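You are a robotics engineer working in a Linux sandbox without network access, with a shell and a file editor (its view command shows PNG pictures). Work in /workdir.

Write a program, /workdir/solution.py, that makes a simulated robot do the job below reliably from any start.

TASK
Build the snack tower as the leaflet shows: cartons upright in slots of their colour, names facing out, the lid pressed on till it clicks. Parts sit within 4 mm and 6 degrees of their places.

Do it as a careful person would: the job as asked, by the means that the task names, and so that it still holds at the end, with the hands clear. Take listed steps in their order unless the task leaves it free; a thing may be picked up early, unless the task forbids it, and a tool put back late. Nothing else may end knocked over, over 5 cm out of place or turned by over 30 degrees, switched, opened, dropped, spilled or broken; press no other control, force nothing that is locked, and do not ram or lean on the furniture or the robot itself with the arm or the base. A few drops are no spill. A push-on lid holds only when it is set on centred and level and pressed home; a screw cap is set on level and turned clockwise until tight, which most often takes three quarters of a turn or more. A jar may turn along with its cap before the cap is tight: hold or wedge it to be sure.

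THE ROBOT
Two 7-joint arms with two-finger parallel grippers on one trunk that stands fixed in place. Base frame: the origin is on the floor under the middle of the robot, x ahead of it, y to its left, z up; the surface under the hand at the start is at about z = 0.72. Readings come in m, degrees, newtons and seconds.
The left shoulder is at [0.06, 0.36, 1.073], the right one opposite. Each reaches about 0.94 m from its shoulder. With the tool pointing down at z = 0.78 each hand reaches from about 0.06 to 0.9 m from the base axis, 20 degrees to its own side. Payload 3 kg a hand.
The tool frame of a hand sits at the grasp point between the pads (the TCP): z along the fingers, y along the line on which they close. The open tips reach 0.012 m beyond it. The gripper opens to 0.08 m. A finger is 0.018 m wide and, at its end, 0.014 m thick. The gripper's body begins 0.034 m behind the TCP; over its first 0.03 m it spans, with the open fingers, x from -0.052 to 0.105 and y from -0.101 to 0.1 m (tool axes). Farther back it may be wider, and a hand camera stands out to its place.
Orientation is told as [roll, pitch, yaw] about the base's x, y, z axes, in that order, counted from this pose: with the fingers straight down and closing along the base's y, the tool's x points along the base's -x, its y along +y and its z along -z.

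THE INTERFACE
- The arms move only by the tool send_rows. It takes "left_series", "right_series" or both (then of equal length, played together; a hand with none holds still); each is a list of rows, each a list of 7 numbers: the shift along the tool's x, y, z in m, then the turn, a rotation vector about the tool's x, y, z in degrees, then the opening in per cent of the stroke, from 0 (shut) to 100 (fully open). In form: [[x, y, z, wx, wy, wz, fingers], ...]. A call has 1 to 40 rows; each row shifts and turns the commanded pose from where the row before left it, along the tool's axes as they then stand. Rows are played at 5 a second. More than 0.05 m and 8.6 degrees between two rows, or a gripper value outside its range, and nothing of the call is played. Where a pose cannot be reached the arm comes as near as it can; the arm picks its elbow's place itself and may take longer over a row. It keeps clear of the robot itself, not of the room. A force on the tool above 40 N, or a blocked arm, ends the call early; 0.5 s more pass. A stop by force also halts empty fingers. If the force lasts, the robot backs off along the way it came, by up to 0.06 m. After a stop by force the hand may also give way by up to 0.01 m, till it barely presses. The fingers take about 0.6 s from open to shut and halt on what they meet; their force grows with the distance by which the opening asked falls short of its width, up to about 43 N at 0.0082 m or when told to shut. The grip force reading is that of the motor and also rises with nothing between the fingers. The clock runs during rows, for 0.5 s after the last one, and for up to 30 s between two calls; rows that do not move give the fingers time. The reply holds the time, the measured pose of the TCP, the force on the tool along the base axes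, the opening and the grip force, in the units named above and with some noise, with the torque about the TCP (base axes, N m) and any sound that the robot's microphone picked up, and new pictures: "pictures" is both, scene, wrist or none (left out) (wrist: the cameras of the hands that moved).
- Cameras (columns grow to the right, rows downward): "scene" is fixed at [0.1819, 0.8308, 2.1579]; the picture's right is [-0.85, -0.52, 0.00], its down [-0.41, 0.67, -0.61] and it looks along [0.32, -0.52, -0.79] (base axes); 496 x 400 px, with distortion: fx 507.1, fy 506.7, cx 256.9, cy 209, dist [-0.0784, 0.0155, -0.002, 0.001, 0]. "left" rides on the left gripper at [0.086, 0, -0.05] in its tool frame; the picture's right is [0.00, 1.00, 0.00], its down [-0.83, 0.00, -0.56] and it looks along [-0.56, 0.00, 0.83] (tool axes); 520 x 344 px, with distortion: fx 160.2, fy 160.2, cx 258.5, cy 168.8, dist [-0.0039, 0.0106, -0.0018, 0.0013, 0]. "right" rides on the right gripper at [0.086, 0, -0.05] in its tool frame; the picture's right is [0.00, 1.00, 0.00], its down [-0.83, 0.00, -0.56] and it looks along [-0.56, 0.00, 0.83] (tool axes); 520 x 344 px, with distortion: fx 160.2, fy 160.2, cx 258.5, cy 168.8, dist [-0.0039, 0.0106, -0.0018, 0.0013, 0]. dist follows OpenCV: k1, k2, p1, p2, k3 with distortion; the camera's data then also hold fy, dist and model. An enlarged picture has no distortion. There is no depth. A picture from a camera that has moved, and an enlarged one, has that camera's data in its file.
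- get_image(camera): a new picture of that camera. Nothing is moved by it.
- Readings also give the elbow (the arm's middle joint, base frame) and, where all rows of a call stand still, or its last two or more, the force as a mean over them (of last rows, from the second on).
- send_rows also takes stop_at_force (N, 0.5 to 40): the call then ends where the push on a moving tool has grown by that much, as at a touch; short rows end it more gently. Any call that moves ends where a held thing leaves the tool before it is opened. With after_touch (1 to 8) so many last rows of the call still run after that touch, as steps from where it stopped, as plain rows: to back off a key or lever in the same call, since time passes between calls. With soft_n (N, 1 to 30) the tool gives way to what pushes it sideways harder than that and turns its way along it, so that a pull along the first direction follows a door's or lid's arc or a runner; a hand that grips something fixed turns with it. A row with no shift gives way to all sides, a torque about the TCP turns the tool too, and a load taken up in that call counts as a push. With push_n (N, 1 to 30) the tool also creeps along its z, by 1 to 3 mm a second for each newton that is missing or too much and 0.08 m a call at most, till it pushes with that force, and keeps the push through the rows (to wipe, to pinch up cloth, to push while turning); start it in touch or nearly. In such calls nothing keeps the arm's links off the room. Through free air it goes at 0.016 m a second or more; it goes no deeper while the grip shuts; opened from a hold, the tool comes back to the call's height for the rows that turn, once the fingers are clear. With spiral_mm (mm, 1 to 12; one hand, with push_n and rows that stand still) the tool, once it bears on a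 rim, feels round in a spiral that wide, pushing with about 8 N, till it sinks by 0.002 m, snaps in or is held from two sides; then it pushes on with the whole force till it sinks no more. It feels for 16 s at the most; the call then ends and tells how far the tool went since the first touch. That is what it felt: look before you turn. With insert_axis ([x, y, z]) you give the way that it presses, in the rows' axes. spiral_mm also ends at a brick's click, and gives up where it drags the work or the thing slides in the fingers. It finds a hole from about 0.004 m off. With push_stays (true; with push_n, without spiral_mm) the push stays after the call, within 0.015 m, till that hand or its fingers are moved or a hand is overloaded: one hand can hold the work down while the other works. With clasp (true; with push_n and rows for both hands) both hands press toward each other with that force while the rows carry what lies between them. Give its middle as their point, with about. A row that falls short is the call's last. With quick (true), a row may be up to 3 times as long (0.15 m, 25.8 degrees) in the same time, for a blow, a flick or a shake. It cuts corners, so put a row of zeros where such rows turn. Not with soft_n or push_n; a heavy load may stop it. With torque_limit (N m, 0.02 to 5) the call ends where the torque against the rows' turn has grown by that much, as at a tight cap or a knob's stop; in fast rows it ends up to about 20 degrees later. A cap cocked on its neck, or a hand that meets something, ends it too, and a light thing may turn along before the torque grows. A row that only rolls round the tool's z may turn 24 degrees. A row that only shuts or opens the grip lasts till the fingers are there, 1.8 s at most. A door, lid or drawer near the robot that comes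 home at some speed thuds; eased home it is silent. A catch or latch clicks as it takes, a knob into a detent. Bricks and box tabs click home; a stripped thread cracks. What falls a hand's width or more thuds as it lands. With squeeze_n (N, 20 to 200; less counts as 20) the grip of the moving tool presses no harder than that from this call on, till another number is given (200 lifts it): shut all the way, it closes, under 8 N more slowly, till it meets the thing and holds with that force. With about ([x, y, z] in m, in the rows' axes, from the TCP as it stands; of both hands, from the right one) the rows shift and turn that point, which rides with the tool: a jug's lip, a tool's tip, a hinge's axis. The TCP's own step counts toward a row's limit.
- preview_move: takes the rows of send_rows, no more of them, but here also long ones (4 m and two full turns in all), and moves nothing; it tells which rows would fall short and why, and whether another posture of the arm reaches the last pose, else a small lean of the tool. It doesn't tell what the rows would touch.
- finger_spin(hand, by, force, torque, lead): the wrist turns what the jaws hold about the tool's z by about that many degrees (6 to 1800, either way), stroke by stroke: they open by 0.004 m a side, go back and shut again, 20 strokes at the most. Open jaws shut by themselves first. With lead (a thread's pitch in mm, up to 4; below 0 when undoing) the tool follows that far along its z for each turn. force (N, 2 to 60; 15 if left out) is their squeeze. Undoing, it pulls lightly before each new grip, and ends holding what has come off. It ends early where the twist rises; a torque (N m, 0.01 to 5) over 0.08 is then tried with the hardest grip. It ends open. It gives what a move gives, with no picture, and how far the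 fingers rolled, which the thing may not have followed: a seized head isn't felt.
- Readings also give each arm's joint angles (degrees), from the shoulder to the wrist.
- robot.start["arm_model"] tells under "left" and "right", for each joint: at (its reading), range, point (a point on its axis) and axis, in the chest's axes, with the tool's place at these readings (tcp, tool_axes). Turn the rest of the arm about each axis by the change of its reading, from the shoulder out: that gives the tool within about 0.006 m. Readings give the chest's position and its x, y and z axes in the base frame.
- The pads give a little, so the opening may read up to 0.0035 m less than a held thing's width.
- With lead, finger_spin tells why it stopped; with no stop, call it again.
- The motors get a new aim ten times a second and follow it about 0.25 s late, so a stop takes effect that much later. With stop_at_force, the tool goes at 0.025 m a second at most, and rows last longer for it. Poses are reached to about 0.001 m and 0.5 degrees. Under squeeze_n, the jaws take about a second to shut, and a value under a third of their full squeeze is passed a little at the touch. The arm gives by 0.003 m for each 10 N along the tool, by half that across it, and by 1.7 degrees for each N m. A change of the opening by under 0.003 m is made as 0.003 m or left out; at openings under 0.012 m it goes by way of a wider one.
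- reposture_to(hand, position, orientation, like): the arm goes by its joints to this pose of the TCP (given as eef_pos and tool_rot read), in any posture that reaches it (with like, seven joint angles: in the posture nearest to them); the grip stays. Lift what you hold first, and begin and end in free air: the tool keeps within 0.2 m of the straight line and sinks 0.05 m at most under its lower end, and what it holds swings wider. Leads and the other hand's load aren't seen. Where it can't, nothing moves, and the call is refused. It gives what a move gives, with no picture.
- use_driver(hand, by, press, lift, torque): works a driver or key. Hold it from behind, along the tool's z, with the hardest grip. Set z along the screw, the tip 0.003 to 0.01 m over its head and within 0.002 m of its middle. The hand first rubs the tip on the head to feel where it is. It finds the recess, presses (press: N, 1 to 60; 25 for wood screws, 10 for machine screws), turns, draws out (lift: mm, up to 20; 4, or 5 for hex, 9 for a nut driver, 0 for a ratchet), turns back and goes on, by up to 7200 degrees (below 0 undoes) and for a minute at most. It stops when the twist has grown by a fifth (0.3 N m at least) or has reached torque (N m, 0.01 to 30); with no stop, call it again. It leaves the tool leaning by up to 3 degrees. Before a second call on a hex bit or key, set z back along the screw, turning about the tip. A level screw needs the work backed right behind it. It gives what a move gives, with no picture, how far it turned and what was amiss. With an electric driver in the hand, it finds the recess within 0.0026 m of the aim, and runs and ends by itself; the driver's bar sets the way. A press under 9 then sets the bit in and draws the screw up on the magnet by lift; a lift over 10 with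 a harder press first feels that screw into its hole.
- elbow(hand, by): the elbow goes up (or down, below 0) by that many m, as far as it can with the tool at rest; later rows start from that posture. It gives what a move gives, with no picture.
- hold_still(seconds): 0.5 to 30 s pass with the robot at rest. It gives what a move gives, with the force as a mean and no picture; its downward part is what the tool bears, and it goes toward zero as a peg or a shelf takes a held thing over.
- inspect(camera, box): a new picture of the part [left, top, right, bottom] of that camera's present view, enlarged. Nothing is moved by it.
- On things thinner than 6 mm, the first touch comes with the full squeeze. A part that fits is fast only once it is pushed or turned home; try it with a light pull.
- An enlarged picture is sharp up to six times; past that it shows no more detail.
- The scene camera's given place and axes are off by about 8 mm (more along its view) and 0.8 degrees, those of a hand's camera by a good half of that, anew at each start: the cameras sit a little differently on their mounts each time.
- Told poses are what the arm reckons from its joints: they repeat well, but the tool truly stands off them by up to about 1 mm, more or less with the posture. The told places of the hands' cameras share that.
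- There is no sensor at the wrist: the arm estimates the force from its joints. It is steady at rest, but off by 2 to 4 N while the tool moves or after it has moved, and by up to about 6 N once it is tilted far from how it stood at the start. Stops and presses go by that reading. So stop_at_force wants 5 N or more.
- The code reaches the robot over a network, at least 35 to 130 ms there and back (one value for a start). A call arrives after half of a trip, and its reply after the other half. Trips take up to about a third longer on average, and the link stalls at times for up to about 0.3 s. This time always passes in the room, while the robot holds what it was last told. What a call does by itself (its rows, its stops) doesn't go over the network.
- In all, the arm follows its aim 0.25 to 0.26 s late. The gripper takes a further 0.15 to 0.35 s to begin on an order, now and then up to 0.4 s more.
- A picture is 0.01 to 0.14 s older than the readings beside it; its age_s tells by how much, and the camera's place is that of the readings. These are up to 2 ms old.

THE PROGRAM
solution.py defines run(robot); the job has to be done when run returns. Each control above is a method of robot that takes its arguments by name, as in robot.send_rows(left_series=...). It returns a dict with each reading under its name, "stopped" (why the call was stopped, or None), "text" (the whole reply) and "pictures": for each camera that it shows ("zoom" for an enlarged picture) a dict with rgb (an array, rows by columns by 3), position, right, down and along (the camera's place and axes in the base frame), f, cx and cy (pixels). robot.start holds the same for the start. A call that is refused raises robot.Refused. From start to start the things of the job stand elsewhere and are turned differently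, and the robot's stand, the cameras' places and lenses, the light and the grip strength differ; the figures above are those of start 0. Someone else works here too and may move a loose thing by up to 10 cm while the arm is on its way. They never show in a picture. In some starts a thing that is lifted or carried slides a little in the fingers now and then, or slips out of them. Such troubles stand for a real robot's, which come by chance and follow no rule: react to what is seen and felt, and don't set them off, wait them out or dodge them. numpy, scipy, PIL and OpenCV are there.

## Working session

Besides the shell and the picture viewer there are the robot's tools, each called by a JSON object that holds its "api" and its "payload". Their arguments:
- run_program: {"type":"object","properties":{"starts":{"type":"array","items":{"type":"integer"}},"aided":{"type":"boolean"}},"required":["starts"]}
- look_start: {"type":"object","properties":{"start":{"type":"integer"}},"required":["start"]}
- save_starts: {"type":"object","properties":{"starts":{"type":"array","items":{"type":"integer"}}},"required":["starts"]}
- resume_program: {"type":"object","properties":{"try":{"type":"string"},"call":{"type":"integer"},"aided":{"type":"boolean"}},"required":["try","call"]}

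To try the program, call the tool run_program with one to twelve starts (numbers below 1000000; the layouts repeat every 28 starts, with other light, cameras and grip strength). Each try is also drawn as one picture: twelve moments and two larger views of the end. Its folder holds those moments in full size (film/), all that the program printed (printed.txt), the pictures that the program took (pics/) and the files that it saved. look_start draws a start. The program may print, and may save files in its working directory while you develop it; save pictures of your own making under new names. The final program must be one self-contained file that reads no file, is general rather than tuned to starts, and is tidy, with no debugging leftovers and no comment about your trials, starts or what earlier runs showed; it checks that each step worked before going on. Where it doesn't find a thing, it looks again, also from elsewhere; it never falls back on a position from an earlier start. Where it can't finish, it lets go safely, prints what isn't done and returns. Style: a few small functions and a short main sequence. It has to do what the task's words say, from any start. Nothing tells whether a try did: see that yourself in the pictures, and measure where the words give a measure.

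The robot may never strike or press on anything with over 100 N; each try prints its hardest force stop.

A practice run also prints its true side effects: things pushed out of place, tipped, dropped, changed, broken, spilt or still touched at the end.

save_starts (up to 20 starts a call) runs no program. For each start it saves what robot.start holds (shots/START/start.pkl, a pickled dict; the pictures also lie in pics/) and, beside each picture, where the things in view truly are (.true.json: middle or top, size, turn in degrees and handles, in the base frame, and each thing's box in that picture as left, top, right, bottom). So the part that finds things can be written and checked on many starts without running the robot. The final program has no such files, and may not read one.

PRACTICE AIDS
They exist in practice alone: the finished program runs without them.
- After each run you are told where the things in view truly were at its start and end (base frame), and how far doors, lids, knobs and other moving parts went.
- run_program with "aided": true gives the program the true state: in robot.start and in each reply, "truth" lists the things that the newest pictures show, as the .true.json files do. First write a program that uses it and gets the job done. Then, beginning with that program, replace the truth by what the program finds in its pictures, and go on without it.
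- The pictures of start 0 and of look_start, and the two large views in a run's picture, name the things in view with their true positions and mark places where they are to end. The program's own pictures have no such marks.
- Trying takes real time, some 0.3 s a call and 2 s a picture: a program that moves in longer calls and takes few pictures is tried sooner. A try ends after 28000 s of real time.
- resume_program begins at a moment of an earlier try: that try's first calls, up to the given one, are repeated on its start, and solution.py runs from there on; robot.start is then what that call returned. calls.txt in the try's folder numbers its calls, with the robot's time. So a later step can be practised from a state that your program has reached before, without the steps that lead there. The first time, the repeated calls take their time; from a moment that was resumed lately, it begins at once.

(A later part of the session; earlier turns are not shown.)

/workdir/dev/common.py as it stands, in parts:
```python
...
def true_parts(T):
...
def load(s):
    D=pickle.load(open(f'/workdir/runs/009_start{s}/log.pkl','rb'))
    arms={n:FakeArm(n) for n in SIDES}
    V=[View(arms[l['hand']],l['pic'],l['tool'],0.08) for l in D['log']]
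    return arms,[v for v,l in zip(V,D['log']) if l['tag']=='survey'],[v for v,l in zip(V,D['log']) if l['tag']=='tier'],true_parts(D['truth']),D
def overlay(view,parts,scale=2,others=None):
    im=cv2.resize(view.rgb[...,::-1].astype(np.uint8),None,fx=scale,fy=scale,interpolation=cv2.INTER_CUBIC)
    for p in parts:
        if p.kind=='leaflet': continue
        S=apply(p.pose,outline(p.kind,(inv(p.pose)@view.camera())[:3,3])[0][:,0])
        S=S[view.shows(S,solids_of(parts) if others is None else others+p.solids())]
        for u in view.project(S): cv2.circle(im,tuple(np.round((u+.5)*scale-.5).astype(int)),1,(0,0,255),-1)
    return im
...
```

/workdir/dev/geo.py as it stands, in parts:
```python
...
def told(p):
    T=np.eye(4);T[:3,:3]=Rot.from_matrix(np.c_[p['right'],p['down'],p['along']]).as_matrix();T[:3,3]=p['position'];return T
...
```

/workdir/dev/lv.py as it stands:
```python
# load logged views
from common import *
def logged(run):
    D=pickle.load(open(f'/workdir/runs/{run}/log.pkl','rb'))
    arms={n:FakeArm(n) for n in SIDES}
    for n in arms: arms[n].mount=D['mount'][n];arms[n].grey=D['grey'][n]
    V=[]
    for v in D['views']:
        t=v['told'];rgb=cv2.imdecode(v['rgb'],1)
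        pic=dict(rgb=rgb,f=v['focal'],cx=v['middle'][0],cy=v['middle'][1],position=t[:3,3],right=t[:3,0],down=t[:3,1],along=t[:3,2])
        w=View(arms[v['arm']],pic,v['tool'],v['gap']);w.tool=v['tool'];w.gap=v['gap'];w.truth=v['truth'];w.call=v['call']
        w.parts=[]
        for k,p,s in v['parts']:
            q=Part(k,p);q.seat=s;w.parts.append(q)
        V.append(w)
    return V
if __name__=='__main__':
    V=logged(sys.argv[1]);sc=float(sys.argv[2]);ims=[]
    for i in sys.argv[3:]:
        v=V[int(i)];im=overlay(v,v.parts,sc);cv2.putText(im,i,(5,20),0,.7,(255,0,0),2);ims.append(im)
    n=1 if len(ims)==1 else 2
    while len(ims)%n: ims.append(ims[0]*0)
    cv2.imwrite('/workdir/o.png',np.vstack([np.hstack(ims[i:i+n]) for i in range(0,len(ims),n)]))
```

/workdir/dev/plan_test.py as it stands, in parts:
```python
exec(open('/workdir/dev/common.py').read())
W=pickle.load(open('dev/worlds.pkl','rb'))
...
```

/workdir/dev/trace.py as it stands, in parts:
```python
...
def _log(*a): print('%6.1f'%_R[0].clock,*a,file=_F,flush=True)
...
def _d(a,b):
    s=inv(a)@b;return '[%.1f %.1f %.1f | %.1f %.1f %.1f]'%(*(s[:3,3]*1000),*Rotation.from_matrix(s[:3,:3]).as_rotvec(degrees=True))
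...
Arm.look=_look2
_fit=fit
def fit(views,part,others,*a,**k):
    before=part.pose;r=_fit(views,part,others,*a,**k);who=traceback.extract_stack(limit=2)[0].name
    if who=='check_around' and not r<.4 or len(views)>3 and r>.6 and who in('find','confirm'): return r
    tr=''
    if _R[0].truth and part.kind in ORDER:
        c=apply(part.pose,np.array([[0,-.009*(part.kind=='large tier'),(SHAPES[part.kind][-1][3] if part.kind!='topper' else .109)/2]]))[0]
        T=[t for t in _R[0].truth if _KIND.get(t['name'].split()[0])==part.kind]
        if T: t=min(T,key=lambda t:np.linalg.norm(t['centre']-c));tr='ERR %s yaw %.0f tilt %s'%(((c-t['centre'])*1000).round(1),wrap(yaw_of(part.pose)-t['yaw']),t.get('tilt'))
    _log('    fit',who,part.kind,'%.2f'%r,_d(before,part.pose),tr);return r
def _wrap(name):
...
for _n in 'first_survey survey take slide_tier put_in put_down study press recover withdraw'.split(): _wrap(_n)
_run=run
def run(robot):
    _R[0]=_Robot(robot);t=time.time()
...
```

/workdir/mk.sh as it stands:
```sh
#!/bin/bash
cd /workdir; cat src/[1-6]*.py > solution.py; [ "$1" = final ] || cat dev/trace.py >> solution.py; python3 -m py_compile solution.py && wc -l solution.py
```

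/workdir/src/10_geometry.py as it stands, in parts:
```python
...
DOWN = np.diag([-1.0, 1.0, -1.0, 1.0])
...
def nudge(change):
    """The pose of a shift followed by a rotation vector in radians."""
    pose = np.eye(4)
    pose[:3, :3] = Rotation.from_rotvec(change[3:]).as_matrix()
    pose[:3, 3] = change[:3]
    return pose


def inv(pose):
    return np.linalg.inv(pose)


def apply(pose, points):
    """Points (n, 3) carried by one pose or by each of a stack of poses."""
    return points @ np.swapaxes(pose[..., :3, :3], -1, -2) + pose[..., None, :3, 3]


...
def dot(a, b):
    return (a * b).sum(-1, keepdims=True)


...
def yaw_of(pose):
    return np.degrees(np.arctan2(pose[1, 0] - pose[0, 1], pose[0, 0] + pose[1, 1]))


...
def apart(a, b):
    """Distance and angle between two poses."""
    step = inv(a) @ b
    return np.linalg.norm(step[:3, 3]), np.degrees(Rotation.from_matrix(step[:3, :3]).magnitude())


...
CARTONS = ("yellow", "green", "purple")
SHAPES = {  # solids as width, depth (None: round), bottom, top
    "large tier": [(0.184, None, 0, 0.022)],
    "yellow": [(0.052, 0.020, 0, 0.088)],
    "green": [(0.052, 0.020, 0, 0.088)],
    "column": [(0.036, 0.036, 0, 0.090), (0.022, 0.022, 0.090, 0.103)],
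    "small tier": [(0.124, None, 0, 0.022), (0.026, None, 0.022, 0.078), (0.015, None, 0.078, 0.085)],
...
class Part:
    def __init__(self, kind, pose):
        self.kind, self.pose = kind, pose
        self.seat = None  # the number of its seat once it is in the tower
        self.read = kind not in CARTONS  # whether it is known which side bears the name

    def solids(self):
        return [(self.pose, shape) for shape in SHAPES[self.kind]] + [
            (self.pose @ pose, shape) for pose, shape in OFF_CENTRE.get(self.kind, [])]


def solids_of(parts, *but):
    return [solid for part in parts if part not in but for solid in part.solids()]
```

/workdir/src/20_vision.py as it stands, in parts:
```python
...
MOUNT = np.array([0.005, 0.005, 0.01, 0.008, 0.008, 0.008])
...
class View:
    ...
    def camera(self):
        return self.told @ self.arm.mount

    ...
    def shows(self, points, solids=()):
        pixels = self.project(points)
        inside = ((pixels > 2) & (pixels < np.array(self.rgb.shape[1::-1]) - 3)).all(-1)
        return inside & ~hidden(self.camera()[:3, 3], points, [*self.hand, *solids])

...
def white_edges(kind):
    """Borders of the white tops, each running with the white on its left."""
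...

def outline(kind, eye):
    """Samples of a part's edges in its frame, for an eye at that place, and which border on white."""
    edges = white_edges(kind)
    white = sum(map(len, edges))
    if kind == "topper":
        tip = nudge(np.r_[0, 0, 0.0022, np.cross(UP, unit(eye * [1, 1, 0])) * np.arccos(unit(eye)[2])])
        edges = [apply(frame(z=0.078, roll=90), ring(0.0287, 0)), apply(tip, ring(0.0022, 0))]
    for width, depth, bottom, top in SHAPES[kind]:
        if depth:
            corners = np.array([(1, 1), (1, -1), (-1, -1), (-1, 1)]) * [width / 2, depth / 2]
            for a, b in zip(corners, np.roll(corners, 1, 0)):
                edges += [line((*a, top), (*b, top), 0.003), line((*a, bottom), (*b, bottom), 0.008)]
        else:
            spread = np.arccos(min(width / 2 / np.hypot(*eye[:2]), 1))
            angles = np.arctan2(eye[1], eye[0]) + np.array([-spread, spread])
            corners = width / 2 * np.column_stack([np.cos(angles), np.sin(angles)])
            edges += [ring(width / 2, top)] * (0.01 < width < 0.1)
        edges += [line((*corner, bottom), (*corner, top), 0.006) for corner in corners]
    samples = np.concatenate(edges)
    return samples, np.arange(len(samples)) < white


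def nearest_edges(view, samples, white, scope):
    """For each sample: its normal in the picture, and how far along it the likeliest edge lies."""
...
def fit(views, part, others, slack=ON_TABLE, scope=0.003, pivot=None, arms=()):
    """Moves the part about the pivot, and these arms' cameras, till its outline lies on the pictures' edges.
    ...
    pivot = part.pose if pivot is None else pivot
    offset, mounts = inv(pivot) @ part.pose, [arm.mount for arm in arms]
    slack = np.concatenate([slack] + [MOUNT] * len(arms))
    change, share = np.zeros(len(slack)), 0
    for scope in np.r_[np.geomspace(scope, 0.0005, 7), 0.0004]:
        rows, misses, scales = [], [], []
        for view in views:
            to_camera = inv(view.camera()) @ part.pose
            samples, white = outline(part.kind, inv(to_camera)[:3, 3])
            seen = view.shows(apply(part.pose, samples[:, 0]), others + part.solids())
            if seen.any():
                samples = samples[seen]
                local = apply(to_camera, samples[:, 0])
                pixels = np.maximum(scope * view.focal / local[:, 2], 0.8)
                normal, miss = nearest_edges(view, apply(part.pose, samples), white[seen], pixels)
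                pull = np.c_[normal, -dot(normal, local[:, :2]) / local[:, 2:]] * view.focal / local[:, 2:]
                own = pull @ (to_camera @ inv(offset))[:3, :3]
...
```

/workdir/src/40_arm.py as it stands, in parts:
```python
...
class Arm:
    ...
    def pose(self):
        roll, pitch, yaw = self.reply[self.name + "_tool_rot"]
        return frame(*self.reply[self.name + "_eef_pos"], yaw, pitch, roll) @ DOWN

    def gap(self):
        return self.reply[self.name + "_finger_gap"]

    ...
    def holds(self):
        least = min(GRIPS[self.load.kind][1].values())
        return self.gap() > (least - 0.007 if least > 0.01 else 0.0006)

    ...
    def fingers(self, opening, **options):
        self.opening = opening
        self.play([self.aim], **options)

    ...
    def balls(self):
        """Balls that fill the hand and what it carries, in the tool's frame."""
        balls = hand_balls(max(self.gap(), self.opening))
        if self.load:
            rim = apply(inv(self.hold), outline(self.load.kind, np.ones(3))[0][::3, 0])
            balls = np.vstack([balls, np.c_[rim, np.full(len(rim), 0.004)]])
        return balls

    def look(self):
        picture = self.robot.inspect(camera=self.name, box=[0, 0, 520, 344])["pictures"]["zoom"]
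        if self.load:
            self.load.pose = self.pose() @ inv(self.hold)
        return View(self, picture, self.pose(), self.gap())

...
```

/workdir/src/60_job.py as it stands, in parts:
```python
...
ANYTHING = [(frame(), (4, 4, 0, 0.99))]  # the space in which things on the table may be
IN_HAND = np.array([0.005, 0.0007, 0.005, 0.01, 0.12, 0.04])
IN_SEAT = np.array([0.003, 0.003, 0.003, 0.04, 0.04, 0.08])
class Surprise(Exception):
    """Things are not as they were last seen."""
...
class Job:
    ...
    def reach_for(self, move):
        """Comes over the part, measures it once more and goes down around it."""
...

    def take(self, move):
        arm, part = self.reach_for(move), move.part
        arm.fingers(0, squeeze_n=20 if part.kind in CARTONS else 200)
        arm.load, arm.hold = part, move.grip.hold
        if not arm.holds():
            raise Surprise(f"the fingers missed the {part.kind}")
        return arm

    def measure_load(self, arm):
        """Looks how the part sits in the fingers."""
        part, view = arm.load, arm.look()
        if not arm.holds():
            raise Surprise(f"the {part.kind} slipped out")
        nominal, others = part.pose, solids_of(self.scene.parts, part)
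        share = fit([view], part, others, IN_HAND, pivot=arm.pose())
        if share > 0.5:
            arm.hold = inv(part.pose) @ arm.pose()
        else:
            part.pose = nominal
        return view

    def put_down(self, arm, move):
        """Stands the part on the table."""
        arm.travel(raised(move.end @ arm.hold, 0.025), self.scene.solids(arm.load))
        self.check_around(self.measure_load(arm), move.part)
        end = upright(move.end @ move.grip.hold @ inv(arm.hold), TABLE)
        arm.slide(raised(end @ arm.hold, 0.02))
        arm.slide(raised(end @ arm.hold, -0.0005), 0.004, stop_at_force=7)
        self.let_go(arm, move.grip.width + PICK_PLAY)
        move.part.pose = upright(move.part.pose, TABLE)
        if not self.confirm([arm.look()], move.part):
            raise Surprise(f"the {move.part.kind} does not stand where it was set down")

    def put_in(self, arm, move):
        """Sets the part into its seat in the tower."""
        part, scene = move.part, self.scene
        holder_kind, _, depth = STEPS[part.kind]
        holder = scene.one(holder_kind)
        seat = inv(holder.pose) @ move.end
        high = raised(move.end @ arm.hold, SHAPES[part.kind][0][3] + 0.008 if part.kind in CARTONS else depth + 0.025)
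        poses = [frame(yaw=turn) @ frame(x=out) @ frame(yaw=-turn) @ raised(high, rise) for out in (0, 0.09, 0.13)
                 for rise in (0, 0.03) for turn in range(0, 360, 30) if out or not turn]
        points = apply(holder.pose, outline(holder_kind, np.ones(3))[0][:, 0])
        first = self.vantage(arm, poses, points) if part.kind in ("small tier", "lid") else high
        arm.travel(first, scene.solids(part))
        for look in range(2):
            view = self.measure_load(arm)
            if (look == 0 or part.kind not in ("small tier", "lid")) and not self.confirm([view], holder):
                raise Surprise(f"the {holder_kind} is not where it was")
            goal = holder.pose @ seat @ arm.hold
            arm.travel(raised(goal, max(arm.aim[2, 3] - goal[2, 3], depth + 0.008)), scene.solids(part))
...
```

```bash
cd /workdir && python3 - <<'E'
import re
def sub(f,a,b,n=1):
    s=open(f).read();assert s.count(a)>=1,(f,a);open(f,'w').write(s.replace(a,b) if n==0 else s.replace(a,b,n))
g='src/10_geometry.py'
sub(g,"        self.kind, self.pose = kind, pose\n","        self.kind, self.pose, self.shapes = kind, pose, SHAPES[kind]\n")
sub(g,"for shape in SHAPES[self.kind]] + [","for shape in self.shapes] + [")
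v='src/20_vision.py'
sub(v,'''def outline(kind, eye):
    """Samples of a part's edges in its frame, for an eye at that place, and which border on white."""
    edges = white_edges(kind)
    white = sum(map(len, edges))
    if kind == "topper":''','''def outline(part, eye=np.ones(3)):
    """Samples of a part's edges in its frame, for an eye at that place, and which border on white."""
    edges = white_edges(part.kind)
    white = sum(map(len, edges))
    if part.kind == "topper":''')
sub(v,"for width, depth, bottom, top in SHAPES[kind]:\n        if depth:","for width, depth, bottom, top in part.shapes:\n        if depth:")
sub(v,"outline(part.kind, inv(to_camera)[:3, 3])","outline(part, inv(to_camera)[:3, 3])")
sub('src/40_arm.py',"outline(self.load.kind, np.ones(3))","outline(self.load)")
sub('dev/common.py',"outline(p.kind,","outline(p,")
j='src/60_job.py'
sub(j,"outline(holder_kind, np.ones(3))","outline(holder)")
s=open(j).read()
a=s.index("    def take(self, move):");b=s.index("    def put_down(")
s=s[:a]+'''    def take(self, move):
        arm, part = self.reach_for(move), move.part
        arm.fingers(0, squeeze_n=20 if part.kind in CARTONS else 200)
        arm.load, arm.hold = part, move.grip.hold
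        if not arm.holds():
            raise Surprise(f"the fingers missed the {part.kind}")
        arm.seeming = self.seeming_hold(arm, arm.look(), arm.hold)
        return arm

    def seeming_hold(self, arm, view, guess):
        """The tool's pose in the held part's frame as the picture has it, or None."""
        trial = Part(arm.load.kind, arm.pose() @ inv(guess))
        if trial.kind in CARTONS:  # they give in the grip
            sizes = np.array(trial.shapes[0])
            across = abs(guess[:2, 1])
            sizes[:2] -= across * (across @ sizes[:2] - arm.gap() + 0.0005)
            trial.shapes = [sizes]
        share = fit([view], trial, solids_of(self.scene.parts, arm.load), IN_HAND, pivot=arm.pose())
        return inv(trial.pose) @ arm.pose() if share > 0.5 else None

    def measure_load(self, arm):
        """Looks whether the part has moved in the fingers since the last look."""
        view = arm.look()
        if not arm.holds():
            raise Surprise(f"the {arm.load.kind} slipped out")
        seeming = self.seeming_hold(arm, view, arm.seeming)
        if seeming is not None:
            arm.hold, arm.seeming = seeming @ inv(arm.seeming) @ arm.hold, seeming
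        return view

'''+s[b:]
s=s.replace("IN_HAND = np.array([0.005, 0.0007,","IN_HAND = np.array([0.005, 0.001,")
open(j,'w').write(s)
t='dev/trace.py'
sub(t,"_run=run\n",'''_ml=Job.measure_load
def _ml2(self,arm,*a,**k):
    h=arm.hold;v=_ml(self,arm,*a,**k);part=arm.load;P=arm.pose()@inv(arm.hold)
    _log('    hold change',_d(inv(h),inv(arm.hold)),_err(Part(part.kind,P)));return v
Job.measure_load=_ml2
_run=run
''')
s=open(t).read()
a=s.index("    tr=''\n");b=s.index("    _log('    fit'")
body=s[a:b]
s=s[:a]+s[b:].replace("_d(before,part.pose),tr)","_d(before,part.pose),_err(part))")
s=s.replace("_fit=fit\n","def _err(part):\n"+body+"    return tr\n_fit=fit\n")
open(t,'w').write(s)
E
./mk.sh
```

```text
1249 solution.py
```

{"api": "run_program", "payload": {"starts": [12], "aided": true}}

```text
start 12: the program ran to its end; ended at 243 s after 115 calls; force stops 0; side effects: st wafer1 is still touched; picture: runs/012_start12/film.png
truly, at the start (base frame, m): large round tier middle [0.732, 0.009, 0.731], turned -84.0 degrees; yellow wafer carton middle [0.514, 0.011, 0.764], turned 71.0 degrees; green cracker carton middle [0.56, 0.01, 0.764], turned 91.0 degrees; yellow wafer carton middle [0.494, -0.166, 0.764], turned 175.0 degrees; green cracker carton middle [0.78, 0.216, 0.764], turned 78.0 degrees; yellow wafer carton middle [0.549, 0.121, 0.764], turned 159.0 degrees; green cracker carton middle [0.663, 0.181, 0.764], turned 172.0 degrees; gold square column middle [0.763, 0.15, 0.771], turned -9.0 degrees; small round tier middle [0.782, -0.328, 0.762], turned 102.0 degrees; purple sweet carton middle [0.524, -0.079, 0.755], turned 52.0 degrees; purple sweet carton middle [0.584, 0.213, 0.755], turned -81.0 degrees; purple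 sweet carton middle [0.785, -0.212, 0.755], turned 39.0 degrees; purple sweet carton middle [0.522, -0.234, 0.755], turned -160.0 degrees; pink thank-you topper middle [0.626, -0.296, 0.78], turned -90.0 degrees; round lid with gold knob middle [0.62, -0.168, 0.738], turned -83.0 degrees; banknote on a skewer middle [0.602, -0.45, 0.849], turned -90.0 degrees
truly, at the end (base frame, m): large round tier middle [0.732, 0.009, 0.731], turned -84.0 degrees; yellow wafer carton middle [0.309, 0.448, 1.071], turned -90.0 degrees; green cracker carton middle [0.56, 0.01, 0.764], turned 91.0 degrees; yellow wafer carton middle [0.675, 0.003, 0.77], turned -85.0 degrees; green cracker carton middle [0.78, 0.216, 0.764], turned 78.0 degrees; yellow wafer carton middle [0.779, -0.044, 0.77], turned 36.0 degrees; green cracker carton middle [0.663, 0.181, 0.764], turned 172.0 degrees; gold square column middle [0.763, 0.15, 0.771], turned -9.0 degrees; small round tier middle [0.782, -0.328, 0.762], turned 102.0 degrees; purple sweet carton middle [0.524, -0.079, 0.755], turned 52.0 degrees; purple sweet carton middle [0.584, 0.213, 0.755], turned -81.0 degrees; purple sweet carton middle [0.785, -0.212, 0.755], turned 39.0 degrees; purple sweet carton middle [0.522, -0.234, 0.755], turned -160.0 degrees; pink thank-you topper middle [0.626, -0.296, 0.78], turned -90.0 degrees; round lid with gold knob middle [0.62, -0.168, 0.738], turned -83.0 degrees; banknote on a skewer middle [0.542, -0.495, 0.849], turned -90.0 degrees
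the yellow does not sit right
the yellow does not sit right
the yellow did not go in
Not done: still holding yellow
real 178s cpu 19s views 44
```

```bash
cd /workdir && cat > dev/lg.sh <<'E'
#!/bin/bash
# compact log: lg.sh run [from-pattern]
sed -n '/ take \| slide_tier /,$p' /workdir/runs/$1/log.txt | sed 's/ aimerr.*//; s/stopped in row \([0-9]*\) ([a-z]* hand): \(.\{28\}\).*heard/row \1 \2 heard/; s/^ *\([0-9]*\)\.[0-9] */\1 /'
E
chmod +x dev/lg.sh; dev/lg.sh 012_start12 | grep -v 'view .* 1.0[34]'
```

```text
71 take yellow cost 0.0 side 1 tilt 0 w20 (0.4932 -0.1648 0.7200 y177.0 t0.0) -> 0 (0.6753 0.0038 0.7260 y-84.6 t0.0) call 31
83 view 14 call 33 left (0.4923 -0.1649 0.8406 y177.1 t0.1) gap 0.0316
83 fit confirm yellow 0.86 [-0.8 0.5 0.0 | 0.0 0.0 -2.1] ERR [-0.   0.7  0. ] yaw -0 tilt 0
89 view 15 call 37 left (0.4940 -0.1656 0.7966 y174.9 t0.1) gap 0.018
89 fit seeming_hold yellow 0.92 [0.8 -1.3 -0.6 | 0.0 -0.1 -0.7] ERR [-0.6  0.8  0. ] yaw -1 tilt 0
89 put_in call 37
93 view 16 call 39 left (0.6747 0.0040 0.8980 y-84.7 t0.2) gap 0.018
93 fit seeming_hold yellow 0.95 [-0.2 0.4 1.0 | -0.1 -0.9 0.1] ERR [-1.1  0.1  2.5] yaw -0 tilt 0
93 hold change [-0.2 0.4 1.0 | -0.1 -0.9 0.1] ERR [0.2 0.9 3. ] yaw 0 tilt 0
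93 fit confirm large tier 0.95 [0.6 0.5 0.0 | 0.0 0.0 -0.2] ERR [-0.4 -0.5  0. ] yaw -1 tilt 0
98 view 17 call 42 left (0.6754 0.0017 0.8241 y-84.9 t0.8) gap 0.018
98 fit seeming_hold yellow 0.90 [-0.9 0.3 -0.4 | 0.2 0.5 -0.1] ERR [-1.3  0.7  1.2] yaw -0 tilt 1
98 hold change [-0.9 0.3 -0.4 | 0.2 0.5 -0.1] ERR [-0.1  1.5  1.8] yaw 0 tilt 1
98 fit confirm large tier 0.91 [0.2 -0.5 0.0 | 0.0 0.0 -0.0] ERR [-0.9 -0.7 -0. ] yaw -1 tilt 0
103 !call 45 left stopped: row 9 the force on the tool change heard: None F [-0.4, 1.1, 1.1] [0.6753, 0.0016, 0.8041] gap 0.018
106 view 18 call 48 left (0.6755 0.0022 0.8488 y-84.8 t0.4) gap 0.026
106 fit put_in yellow 0.87 [3.8 -1.1 -5.2 | 0.3 0.7 -1.0] ERR [-0.6 -4.2 -5.2] yaw -1 tilt 0
106 RAISED Surprise the yellow does not sit right
106 recover call 48
106 survey call 48
141 take yellow cost 0.0 side -1 tilt 0 w20 (0.5490 0.1214 0.7200 y159.4 t0.0) -> 1 (0.7772 -0.0432 0.7260 y35.7 t0.0) call 65
149 view 27 call 67 right (0.5488 0.1209 0.8408 y159.6 t0.1) gap 0.031
149 fit confirm yellow 0.81 [0.4 -0.3 0.0 | 0.0 0.0 0.4] ERR [-0.3  0.8  0. ] yaw 1 tilt 0
154 view 28 call 71 right (0.5480 0.1214 0.7961 y160.1 t0.1) gap 0.018
154 fit seeming_hold yellow 0.91 [0.4 -1.0 -0.1 | -0.1 0.4 0.4] ERR [-1.3  1.5 -0. ] yaw 1 tilt 0
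154 put_in call 71
160 view 29 call 73 right (0.7773 -0.0438 0.8983 y35.9 t0.1) gap 0.018
160 fit seeming_hold yellow 0.84 [-3.8 0.0 0.4 | 0.2 0.9 -0.4] ERR [-1.1 -1.1  0.6] yaw -0 tilt 0
160 hold change [-3.8 0.0 0.4 | 0.2 0.9 -0.4] ERR [-2.2 -0.7  0.7] yaw -1 tilt 0
160 fit confirm large tier 0.92 [-0.4 0.6 0.0 | 0.0 0.0 -0.2] ERR [-1.1  0.1 -0. ] yaw -0 tilt 0
165 view 30 call 76 right (0.7798 -0.0421 0.8260 y35.9 t0.9) gap 0.018
165 fit seeming_hold yellow 0.90 [3.9 0.6 -0.8 | 0.1 -0.8 -0.6] ERR [ 1.3  1.2 -0.5] yaw -1 tilt 1
165 hold change [3.9 0.6 -0.8 | 0.1 -0.8 -0.6] ERR [ 0.2  1.6 -0.4] yaw -1 tilt 1
165 fit confirm large tier 0.87 [-0.3 0.5 0.0 | 0.0 0.0 0.1] ERR [-0.6  0.4 -0. ] yaw -0 tilt 0
173 view 31 call 82 right (0.7783 -0.0434 0.8475 y36.9 t0.5) gap 0.026
173 fit put_in yellow 0.70 [4.7 -0.6 -3.9 | 0.5 -1.1 1.2] ERR [ 2.9  2.9 -3.9] yaw 1 tilt 0
173 RAISED Surprise the yellow does not sit right
173 recover call 82
173 survey call 82
207 take yellow cost 0.2 side 1 tilt 10 w52 (0.5128 0.0112 0.7200 y71.9 t0.0) -> 2 (0.7669 0.0653 0.7260 y155.3 t0.0) call 99
215 view 40 call 101 left (0.5121 0.0113 0.8407 y161.8 t9.9) gap 0.0628
215 fit confirm yellow 0.91 [0.7 1.4 0.0 | 0.0 0.0 -1.5] ERR [-2.3  1.3  0. ] yaw -1 tilt 0
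221 view 41 call 105 left (0.5114 0.0122 0.7965 y160.4 t9.8) gap 0.0486
221 fit seeming_hold yellow 1.00 [1.7 -7.6 3.3 | -2.8 -0.5 1.4] ERR [ 3.1 -1.4  3.7] yaw 2 tilt 1
221 put_in call 105
225 view 42 call 107 left (0.7670 0.0648 0.8977 y-115.1 t9.9) gap 0.0486
225 fit seeming_hold yellow 0.93 [-0.2 4.6 0.1 | 2.7 0.3 -1.5] ERR [-0.9 -3.   3.9] yaw -0 tilt 1
225 hold change [-0.2 4.6 0.1 | 2.7 0.3 -1.5] ERR [-2.1 -8.4  0.8] yaw -2 tilt 1
225 fit confirm large tier 0.74 [-0.7 0.3 0.0 | 0.0 0.0 0.1] ERR [-1.  -2.9 -0. ] yaw -1 tilt 0
230 view 43 call 110 left (0.7674 0.0665 0.8247 y-113.2 t7.2) gap 0.0486
230 fit seeming_hold yellow 0.91 [0.3 -0.9 -0.1 | -0.6 -0.1 -0.5] ERR [-1.2 -3.5  3.9] yaw -1 tilt 3
230 hold change [0.3 -0.9 -0.1 | -0.6 -0.1 -0.5] ERR [-2.1 -8.9  0.5] yaw -2 tilt 3
230 fit confirm large tier 0.56 [0.7 -1.3 0.0 | 0.0 0.0 0.3] ERR [-2.2 -3.7 -0. ] yaw -0 tilt 0
234 !call 113 left stopped: row 4 the force on the tool change heard: None F [0.3, 0.3, 1.3] [0.7658, 0.0662, 0.8189] gap 0.0486
234 RAISED Surprise the yellow did not go in
234 recover call 113
234 RAISED Stuck still holding yellow
234 withdraw call 113
```

```bash
cd /workdir/dev && python3 lv.py 012_start12 1.5 18 31 41 42
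```

```text
(no output)
```

View /workdir/o.png

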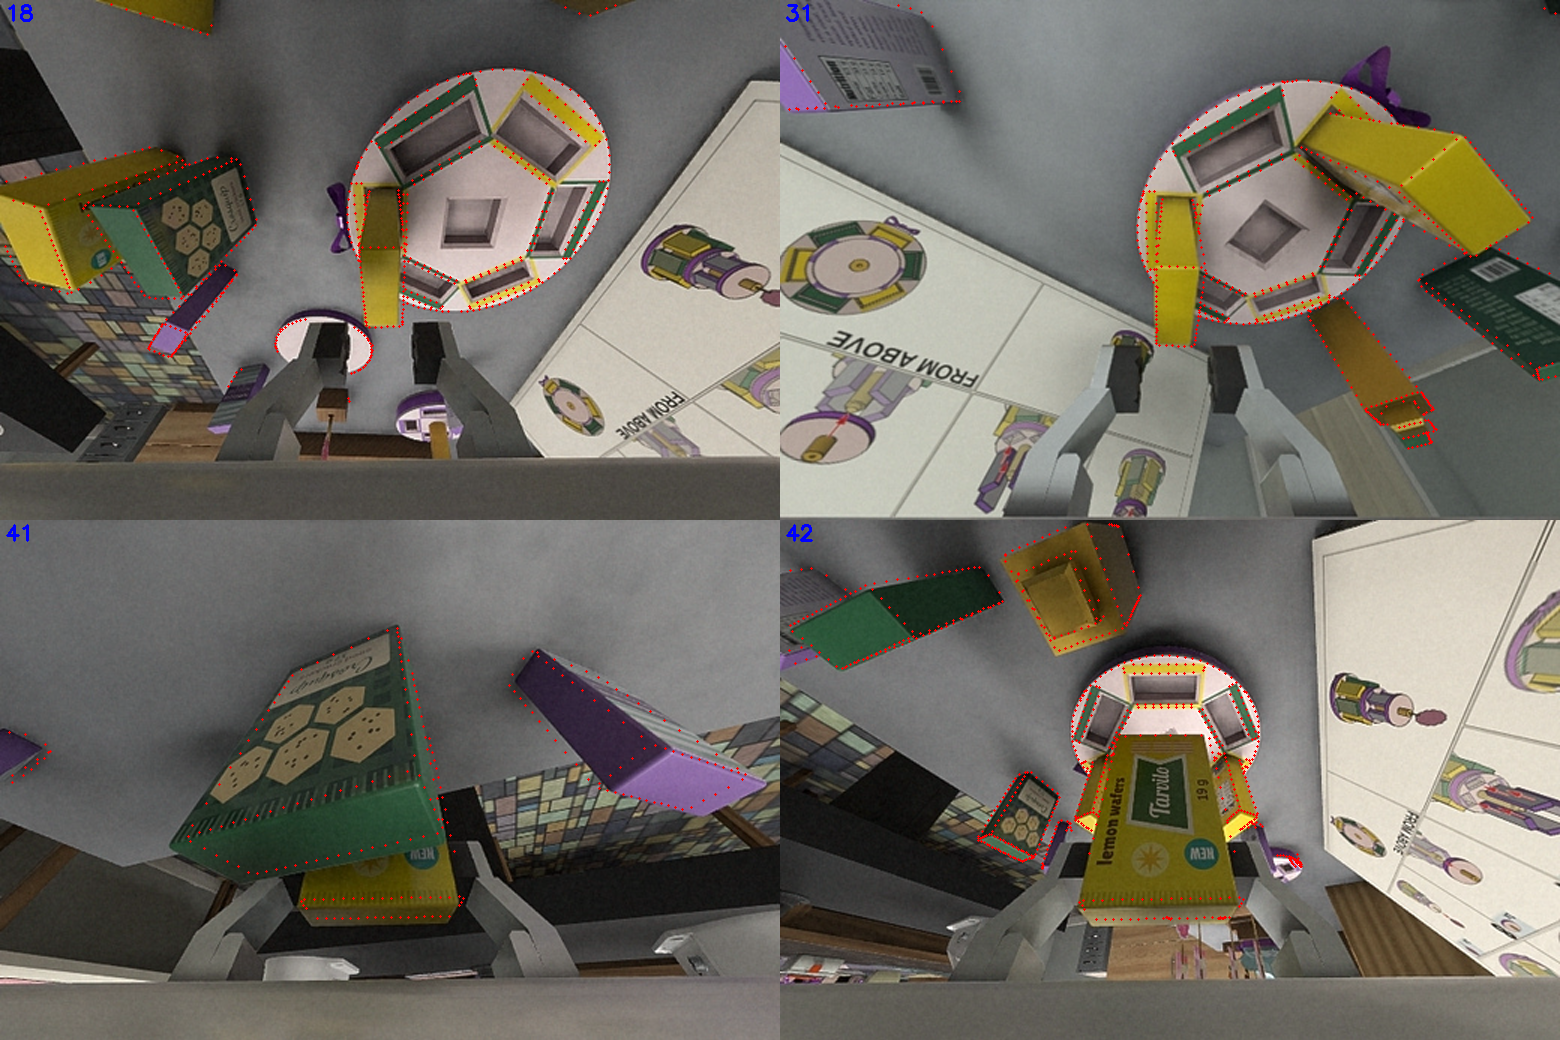

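```bash
cd /workdir/dev && cat > t_cam.py <<'E'
from lv import *
V=logged(sys.argv[1])
def _d(s): return '[%5.1f %5.1f %5.1f | %5.2f %5.2f %5.2f]'%(*(s[:3,3]*1000),*Rotation.from_matrix(s[:3,:3]).as_rotvec(degrees=True))
for i,v in enumerate(V):
    if not v.truth or i<8: continue
    T=true_parts(v.truth);out=[]
    for t in T:
        if t.kind in('topper',) or t.pose[2,3]>.727 or apart(t.pose,v.told)[0]>.33: continue
        p=Part(t.kind,t.pose);s=fit([v],p,solids_of(T,t),scope=.004)
        if s>.6:
            e=(p.pose[:3,3]-t.pose[:3,3])@v.tool[:3,:3]*1000
            out.append('%s %.2f(%.1f %.1f)'%(t.kind[0],s,*e[:2]))
    print(i,v.arm.name[0],'z%.2f y%.0f'%(v.tool[2,3],yaw_of(v.tool@DOWN)),' '.join(out))
E
python3 t_cam.py 012_start12 | grep -v 'z1.04'
```

```text
8 r z0.94 y140 l 0.94(-1.6 0.6) c 0.77(-0.7 -0.8)
9 r z0.94 y60 l 0.92(0.5 1.4) g 0.89(-0.1 1.1)
10 r z0.94 y-20 l 0.95(1.6 -0.9) g 1.00(1.6 -0.9) c 0.77(0.4 -0.2)
11 l z0.94 y-140 l 0.97(-0.6 -0.2) g 0.75(0.5 1.8) c 0.93(0.1 0.4)
12 l z0.94 y-60 l 0.96(0.1 -0.7) g 0.86(0.9 0.6) c 0.86(-0.9 0.6)
13 l z0.94 y20 l 0.94(0.8 -0.1) c 0.75(-1.3 -0.4)
14 l z0.84 y177 y 0.84(0.4 1.9) g 0.91(-0.5 -2.3) y 0.87(0.0 -0.7) p 0.79(0.7 0.3) p 0.70(-1.2 -0.1) l 1.00(-1.0 -0.0)
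15 l z0.80 y175 y 0.81(-0.1 -0.5) p 0.77(1.6 0.8) p 0.60(-1.1 -0.2) l 0.93(-0.9 -0.1)
16 l z0.90 y-85 l 0.95(-0.5 -0.4) y 0.75(0.5 0.6) g 0.68(-0.3 0.1) y 0.93(0.9 1.0) c 0.96(-0.3 2.5) p 0.84(2.2 0.9)
17 l z0.82 y-85 l 0.90(-0.8 -1.0) y 0.84(0.2 0.4) g 0.66(-0.3 0.6) p 0.70(3.7 3.1)
18 l z0.85 y-85 l 0.91(-0.5 -0.8) y 0.75(0.6 1.5) g 0.67(0.4 0.5) y 0.91(-5.4 -1.2) p 0.70(2.9 2.2) l 0.85(4.7 -1.1)
27 r z0.84 y160 y 0.94(-2.2 -0.2) g 0.79(-1.6 0.3) y 0.79(-0.6 -0.6) g 0.78(-0.8 -0.2) p 0.90(-0.4 -0.2)
28 r z0.80 y160 y 1.00(-3.2 1.0) g 0.89(-1.6 0.9) y 0.61(-1.3 0.3) g 1.00(-0.8 -1.1) p 0.79(-1.0 -1.2)
29 r z0.90 y36 l 0.91(0.9 0.7) y 0.85(-0.9 3.6) p 0.91(0.1 2.1)
30 r z0.83 y36 l 0.87(0.3 0.6) y 0.89(-2.8 8.3) g 0.97(-2.6 3.3) c 0.80(-3.5 1.9) p 0.91(-0.2 1.6)
31 r z0.85 y37 l 0.91(0.3 0.6) y 0.84(-2.3 5.9) y 0.74(-4.3 0.3) c 0.74(-2.5 1.0) p 0.91(-0.3 2.1)
40 l z0.84 y162 y 0.92(-2.6 -0.5) g 0.75(-0.2 0.7) p 0.82(-0.3 3.7) p 1.00(1.4 -4.2)
41 l z0.80 y160 y 0.78(-8.6 1.4) g 0.61(-3.3 0.2) p 0.68(-2.7 6.9)
42 l z0.90 y-115 l 0.74(-3.0 0.4) y 0.81(-1.0 1.5) y 0.70(6.3 -5.5) g 0.79(-2.0 -1.5) c 0.61(-1.7 2.0)
43 l z0.82 y-113 g 0.89(-3.7 -2.1) g 0.88(-2.0 -1.0) c 0.72(-2.4 -1.0)
```

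```bash
cd /workdir/dev && cat > t_cam2.py <<'E'
from lv import *
from scipy.optimize import least_squares
V=logged(sys.argv[1])
def _d(s): return '[%5.1f %5.1f %5.1f | %5.2f %5.2f %5.2f]'%(*(s[:3,3]*1000),*Rotation.from_matrix(s[:3,:3]).as_rotvec(degrees=True))
def camfit(v,T):
    m0=v.arm.mount;tot=np.zeros(6)
    for scope in np.geomspace(.004,.0006,8):
        R=[];M=[];S=[]
        for p in T:
            tc=inv(v.camera())@p.pose;s,w=outline(p,inv(tc)[:3,3]);seen=v.shows(apply(p.pose,s[:,0]),solids_of(T))
            if not seen.any(): continue
            s=s[seen];loc=apply(tc,s[:,0]);px=np.maximum(scope*v.focal/loc[:,2],.8)
            n,miss=nearest_edges(v,apply(p.pose,s),w[seen],px)
            pull=np.c_[n,-dot(n,loc[:,:2])/loc[:,2:]]*v.focal/loc[:,2:]
            R.append(np.c_[-pull,np.cross(pull,loc)]*MOUNT);M.append(miss);S.append(px)
        R,M,S=np.vstack(R),np.concatenate(M),np.concatenate(S);st=np.zeros(6)
        for _ in range(5):
            W=R.T*(M<99)/(1.2*S**2+4*(M-R@st)**2);st=np.linalg.solve(W@R+np.eye(6),W@M-tot)
        tot+=st;v.arm.mount=m0@nudge(tot*MOUNT)
    v.arm.mount=m0
    return nudge(tot*MOUNT),np.mean(abs(M-R@st)<S),len(M)
for i,v in enumerate(V):
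    if not v.truth or (len(sys.argv)>2 and v.arm.name[0]!=sys.argv[2]): continue
    T=[t for t in true_parts(v.truth) if t.kind!='topper' and t.pose[2,3]<.727 and np.linalg.norm((t.pose-v.tool)[:2,3])>.02]
    c,s,n=camfit(v,T)
    print(i,v.arm.name[0],'z%.2f y%4.0f'%(v.tool[2,3],yaw_of(v.tool@DOWN)),_d(c),'%.2f'%s,n,(inv(v.tool)@v.told)[:3,3].round(4))
E
OMP_NUM_THREADS=1 python3 t_cam2.py 012_start12 l; grep 'view 4[0-3]' ../runs/012_start12/log.txt
```

```text
0 l z1.04 y  -0 [  2.2  -0.4  -0.0 |  0.04 -0.21 -0.40] 0.82 1456 [ 0.085  -0.0004 -0.0523]
1 l z1.04 y  -0 [  2.3  -0.1  -0.1 |  0.10 -0.29 -0.46] 0.86 1619 [ 0.0849 -0.0006 -0.0524]
2 l z1.04 y-150 [ -0.2   0.2  -0.4 | -0.15  0.09 -0.29] 0.87 1624 [ 0.0853 -0.0006 -0.0522]
3 l z1.04 y-180 [ -0.5  -0.1  -0.4 | -0.10  0.09 -0.21] 0.85 1328 [ 0.0851 -0.0004 -0.052 ]
11 l z0.94 y-140 [  0.9  -0.8  -1.7 | -0.27 -0.01 -0.36] 0.91 1361 [ 0.085  -0.0007 -0.0521]
12 l z0.94 y -60 [  3.4  -1.1  -0.7 | -0.27 -0.36 -0.66] 0.87 996 [ 0.0853 -0.0007 -0.0524]
13 l z0.94 y  20 [  2.5   1.3   0.4 |  0.16 -0.23 -0.71] 0.85 797 [ 0.085  -0.0002 -0.0521]
14 l z0.84 y 177 [ -0.2  -0.0  -2.1 |  0.00  0.42 -0.26] 0.72 267 [ 0.0852 -0.0003 -0.0524]
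15 l z0.80 y 175 [  0.5   0.1  -1.8 |  0.10  0.15 -0.37] 0.75 205 [ 0.0852 -0.0007 -0.0523]
16 l z0.90 y -85 [  1.7  -1.0  -0.9 | -0.31 -0.16 -0.62] 0.78 756 [ 0.085  -0.0002 -0.0523]
17 l z0.82 y -85 [  1.8  -0.9  -0.9 | -0.32 -0.18 -0.65] 0.76 539 [ 0.0852 -0.0003 -0.0522]
18 l z0.85 y -85 [  2.1  -1.3  -1.0 | -0.48 -0.26 -0.59] 0.81 623 [ 0.0853 -0.0002 -0.0521]
19 l z1.04 y  -0 [  2.3  -0.5   0.2 |  0.04 -0.19 -0.38] 0.82 1458 [ 0.0849 -0.0007 -0.0525]
20 l z1.04 y  -0 [  2.1   0.5  -0.3 |  0.09 -0.26 -0.45] 0.85 1596 [ 0.085  -0.0003 -0.0522]
21 l z1.04 y-150 [ -0.6   0.6  -1.3 | -0.08  0.15 -0.27] 0.85 1580 [ 0.0852 -0.0003 -0.0523]
22 l z1.04 y-180 [ -0.6   0.5  -1.0 |  0.01  0.14 -0.22] 0.81 1270 [ 0.0849 -0.0007 -0.0522]
36 l z1.04 y   0 [  3.0  -1.1   2.2 |  0.32 -0.13 -0.54] 0.80 1436 [ 0.085  -0.0002 -0.052 ]
37 l z1.04 y   0 [  4.1  -0.5   3.6 |  0.46 -0.18 -0.60] 0.85 1565 [ 0.0849 -0.0004 -0.0523]
38 l z1.04 y-150 [ -1.4  -3.3   2.4 | -0.31  0.02 -0.50] 0.84 1536 [ 0.0852 -0.0004 -0.0526]
39 l z1.04 y-180 [ -1.8  -2.7   3.0 | -0.39  0.22 -0.31] 0.78 1255 [ 0.085  -0.0006 -0.052 ]
40 l z0.84 y 162 [ -0.5  -1.3   3.5 | -0.21  0.08 -0.38] 0.86 200 [ 0.0849 -0.0009 -0.0527]
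41 l z0.80 y 160 [ -0.8  -1.5   4.1 | -0.16  0.15 -0.32] 0.92 179 [ 0.0851 -0.0005 -0.0525]
42 l z0.90 y-115 [ -0.4  -5.7   0.1 | -0.53 -0.02 -0.71] 0.66 1031 [ 0.0847 -0.0003 -0.0522]
43 l z0.82 y-113 [ -1.1  -5.7   0.9 | -0.41  0.11 -0.66] 0.62 591 [ 0.0853 -0.0006 -0.0523]
 215.6   view 40 call 101 left (0.5121 0.0113 0.8407 y161.8 t9.9) gap 0.0628 aimerr [-0.5 0.1 0.3 | 0.1 0.1 0.1]
 221.0   view 41 call 105 left (0.5114 0.0122 0.7965 y160.4 t9.8) gap 0.0486 aimerr [-0.2 0.1 -0.3 | -0.0 0.1 0.0]
 225.8   view 42 call 107 left (0.7670 0.0648 0.8977 y-115.1 t9.9) gap 0.0486 aimerr [-0.3 0.2 0.3 | 0.2 0.1 0.3]
 230.6   view 43 call 110 left (0.7674 0.0665 0.8247 y-113.2 t7.2) gap 0.0486 aimerr [-0.2 0.0 1.0 | 0.1 0.1 0.1]
```

```bash
cd /workdir/dev && OMP_NUM_THREADS=1 python3 t_cam2.py 012_start12 r | cut -c1-75; python3 - <<'E'
from lv import *
V=logged('012_start12')
print({(v.arm.name,v.focal,*v.middle,v.rgb.shape) for v in V})
for i in (0,19,36,3,22,39): print(i,V[i].call,(V[i].told[:3,3]).round(4),Rotation.from_matrix(V[i].told[:3,:3]).as_euler('xyz',degrees=True).round(2))
E
sed -n '84,100p' ../runs/012_start12/calls.txt | cut -c1-200; ls ../runs/012_start12/pics | head -5
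```

```text
4 r z1.04 y   0 [  0.7   0.6  -0.0 | -0.13 -0.11 -0.20] 0.81 1589 [ 0.0861 
5 r z1.04 y   0 [  0.6   0.8  -0.3 | -0.13 -0.10 -0.18] 0.84 1614 [ 0.0861 
6 r z1.04 y 150 [  2.1  -0.5  -0.8 |  0.04 -0.22 -0.26] 0.84 1509 [ 0.0864 
7 r z1.04 y 180 [  1.4  -0.4  -1.1 |  0.05  0.00 -0.17] 0.85 1546 [ 0.0866 
8 r z0.94 y 140 [  0.8   0.3  -1.3 |  0.21 -0.17 -0.33] 0.83 1251 [ 0.0861 
9 r z0.94 y  60 [ -0.7   0.4  -0.4 | -0.07  0.01 -0.32] 0.86 858 [ 0.0863 -
10 r z0.94 y -20 [  1.5   0.8  -0.3 | -0.18 -0.10 -0.24] 0.85 933 [ 0.0867 
23 r z1.04 y   0 [  1.1   0.7  -0.2 | -0.14 -0.18 -0.18] 0.80 1531 [ 0.0861
24 r z1.04 y   0 [ -0.3   1.4  -0.4 | -0.07 -0.00 -0.22] 0.83 1586 [ 0.0861
25 r z1.04 y 150 [  1.5  -0.5  -0.9 |  0.04 -0.16 -0.23] 0.84 1464 [ 0.0864
26 r z1.04 y 180 [  1.3  -0.8  -1.4 |  0.02  0.02 -0.18] 0.85 1511 [ 0.0862
27 r z0.84 y 160 [  0.3  -1.2  -0.5 | -0.17 -0.01 -0.33] 0.83 314 [ 0.0861 
28 r z0.80 y 160 [  0.4  -1.2  -0.2 | -0.16 -0.04 -0.32] 0.83 199 [ 0.0864 
29 r z0.90 y  36 [  1.2  -0.7  -0.4 | -0.38 -0.36 -0.31] 0.73 749 [ 0.0865 
30 r z0.83 y  36 [  0.9  -0.2  -0.0 | -0.25 -0.35 -0.51] 0.79 490 [ 0.0862 
31 r z0.85 y  37 [  0.6  -0.7   0.3 | -0.35 -0.20 -0.40] 0.75 598 [ 0.0862 
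32 r z1.04 y  -0 [  1.0   0.5  -0.3 | -0.20 -0.14 -0.18] 0.81 1515 [ 0.0864
33 r z1.04 y  -0 [  0.1   1.4  -0.3 | -0.07 -0.03 -0.19] 0.80 1542 [ 0.0864
34 r z1.04 y 150 [  1.9  -0.7  -1.1 |  0.04 -0.21 -0.25] 0.86 1422 [ 0.086 
35 r z1.04 y-180 [  2.0  -0.8  -0.6 |  0.01 -0.07 -0.20] 0.83 1464 [ 0.0864
{('left', 162.9, np.float64(259.8), np.float64(169.2), (347, 520, 3)), ('right', 162.9, np.float64(259.8), np.float64(169.2), (347, 520, 3))}
0 3 [0.4351 0.279  1.0922] [145.92  -0.2   90.  ]
19 50 [0.4352 0.2798 1.0918] [ 1.4603e+02 -1.0000e-02  8.9860e+01]
36 93 [0.4346 0.2794 1.0919] [145.74  -0.2   90.28]
3 9 [0.8842 0.3007 1.0921] [ 1.4577e+02 -7.0000e-02 -8.9720e+01]
22 56 [0.8853 0.301  1.0928] [ 1.4584e+02  7.0000e-02 -8.9820e+01]
39 99 [0.8854 0.3012 1.0919] [ 1.456e+02 -2.000e-02 -8.962e+01]
84 178.1 s inspect
85 180.9 s send_rows
86 180.9 s inspect
87 185.9 s send_rows
88 185.9 s inspect
89 188.3 s send_rows
90 188.3 s inspect
91 194.9 s send_rows
92 198.0 s send_rows
93 198.1 s inspect
94 200.4 s send_rows
95 200.4 s inspect
96 205.4 s send_rows
97 205.4 s inspect
98 207.9 s send_rows
99 208.0 s inspect
100 215.6 s send_rows
000_left.json
000_left.png
000_right.json
000_right.png
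000_scene.json
```

```bash
cd /workdir/dev && python3 - <<'E'
from lv import *
V=logged('012_start12')
ims=[]
for i in (19,36):
    im=overlay(V[i],[t for t in true_parts(V[i].truth) if t.kind!='topper'],1.5);cv2.putText(im,str(i),(5,20),0,.7,(255,0,0),2);ims.append(im)
g=[V[i].rgb.mean(2) for i in(19,36)]
d=cv2.resize(np.dstack([g[0],g[1],g[1]]).astype(np.uint8),None,fx=3,fy=3,interpolation=cv2.INTER_CUBIC)[600:1000]
cv2.imwrite('/workdir/o.png',np.vstack([np.hstack(ims),d]))
E
ls ../runs/012_start12/film; tail -5 ../runs/012_start12/printed.txt
```

```text
00_0s.png
01_22s.png
02_35s.png
03_59s.png
04_72s.png
05_95s.png
06_107s.png
07_131s.png
08_150s.png
09_181s.png
10_205s.png
11_243s.png
the yellow does not sit right
the yellow does not sit right
the yellow did not go in
Not done: still holding yellow
real 178s cpu 19s views 44
```

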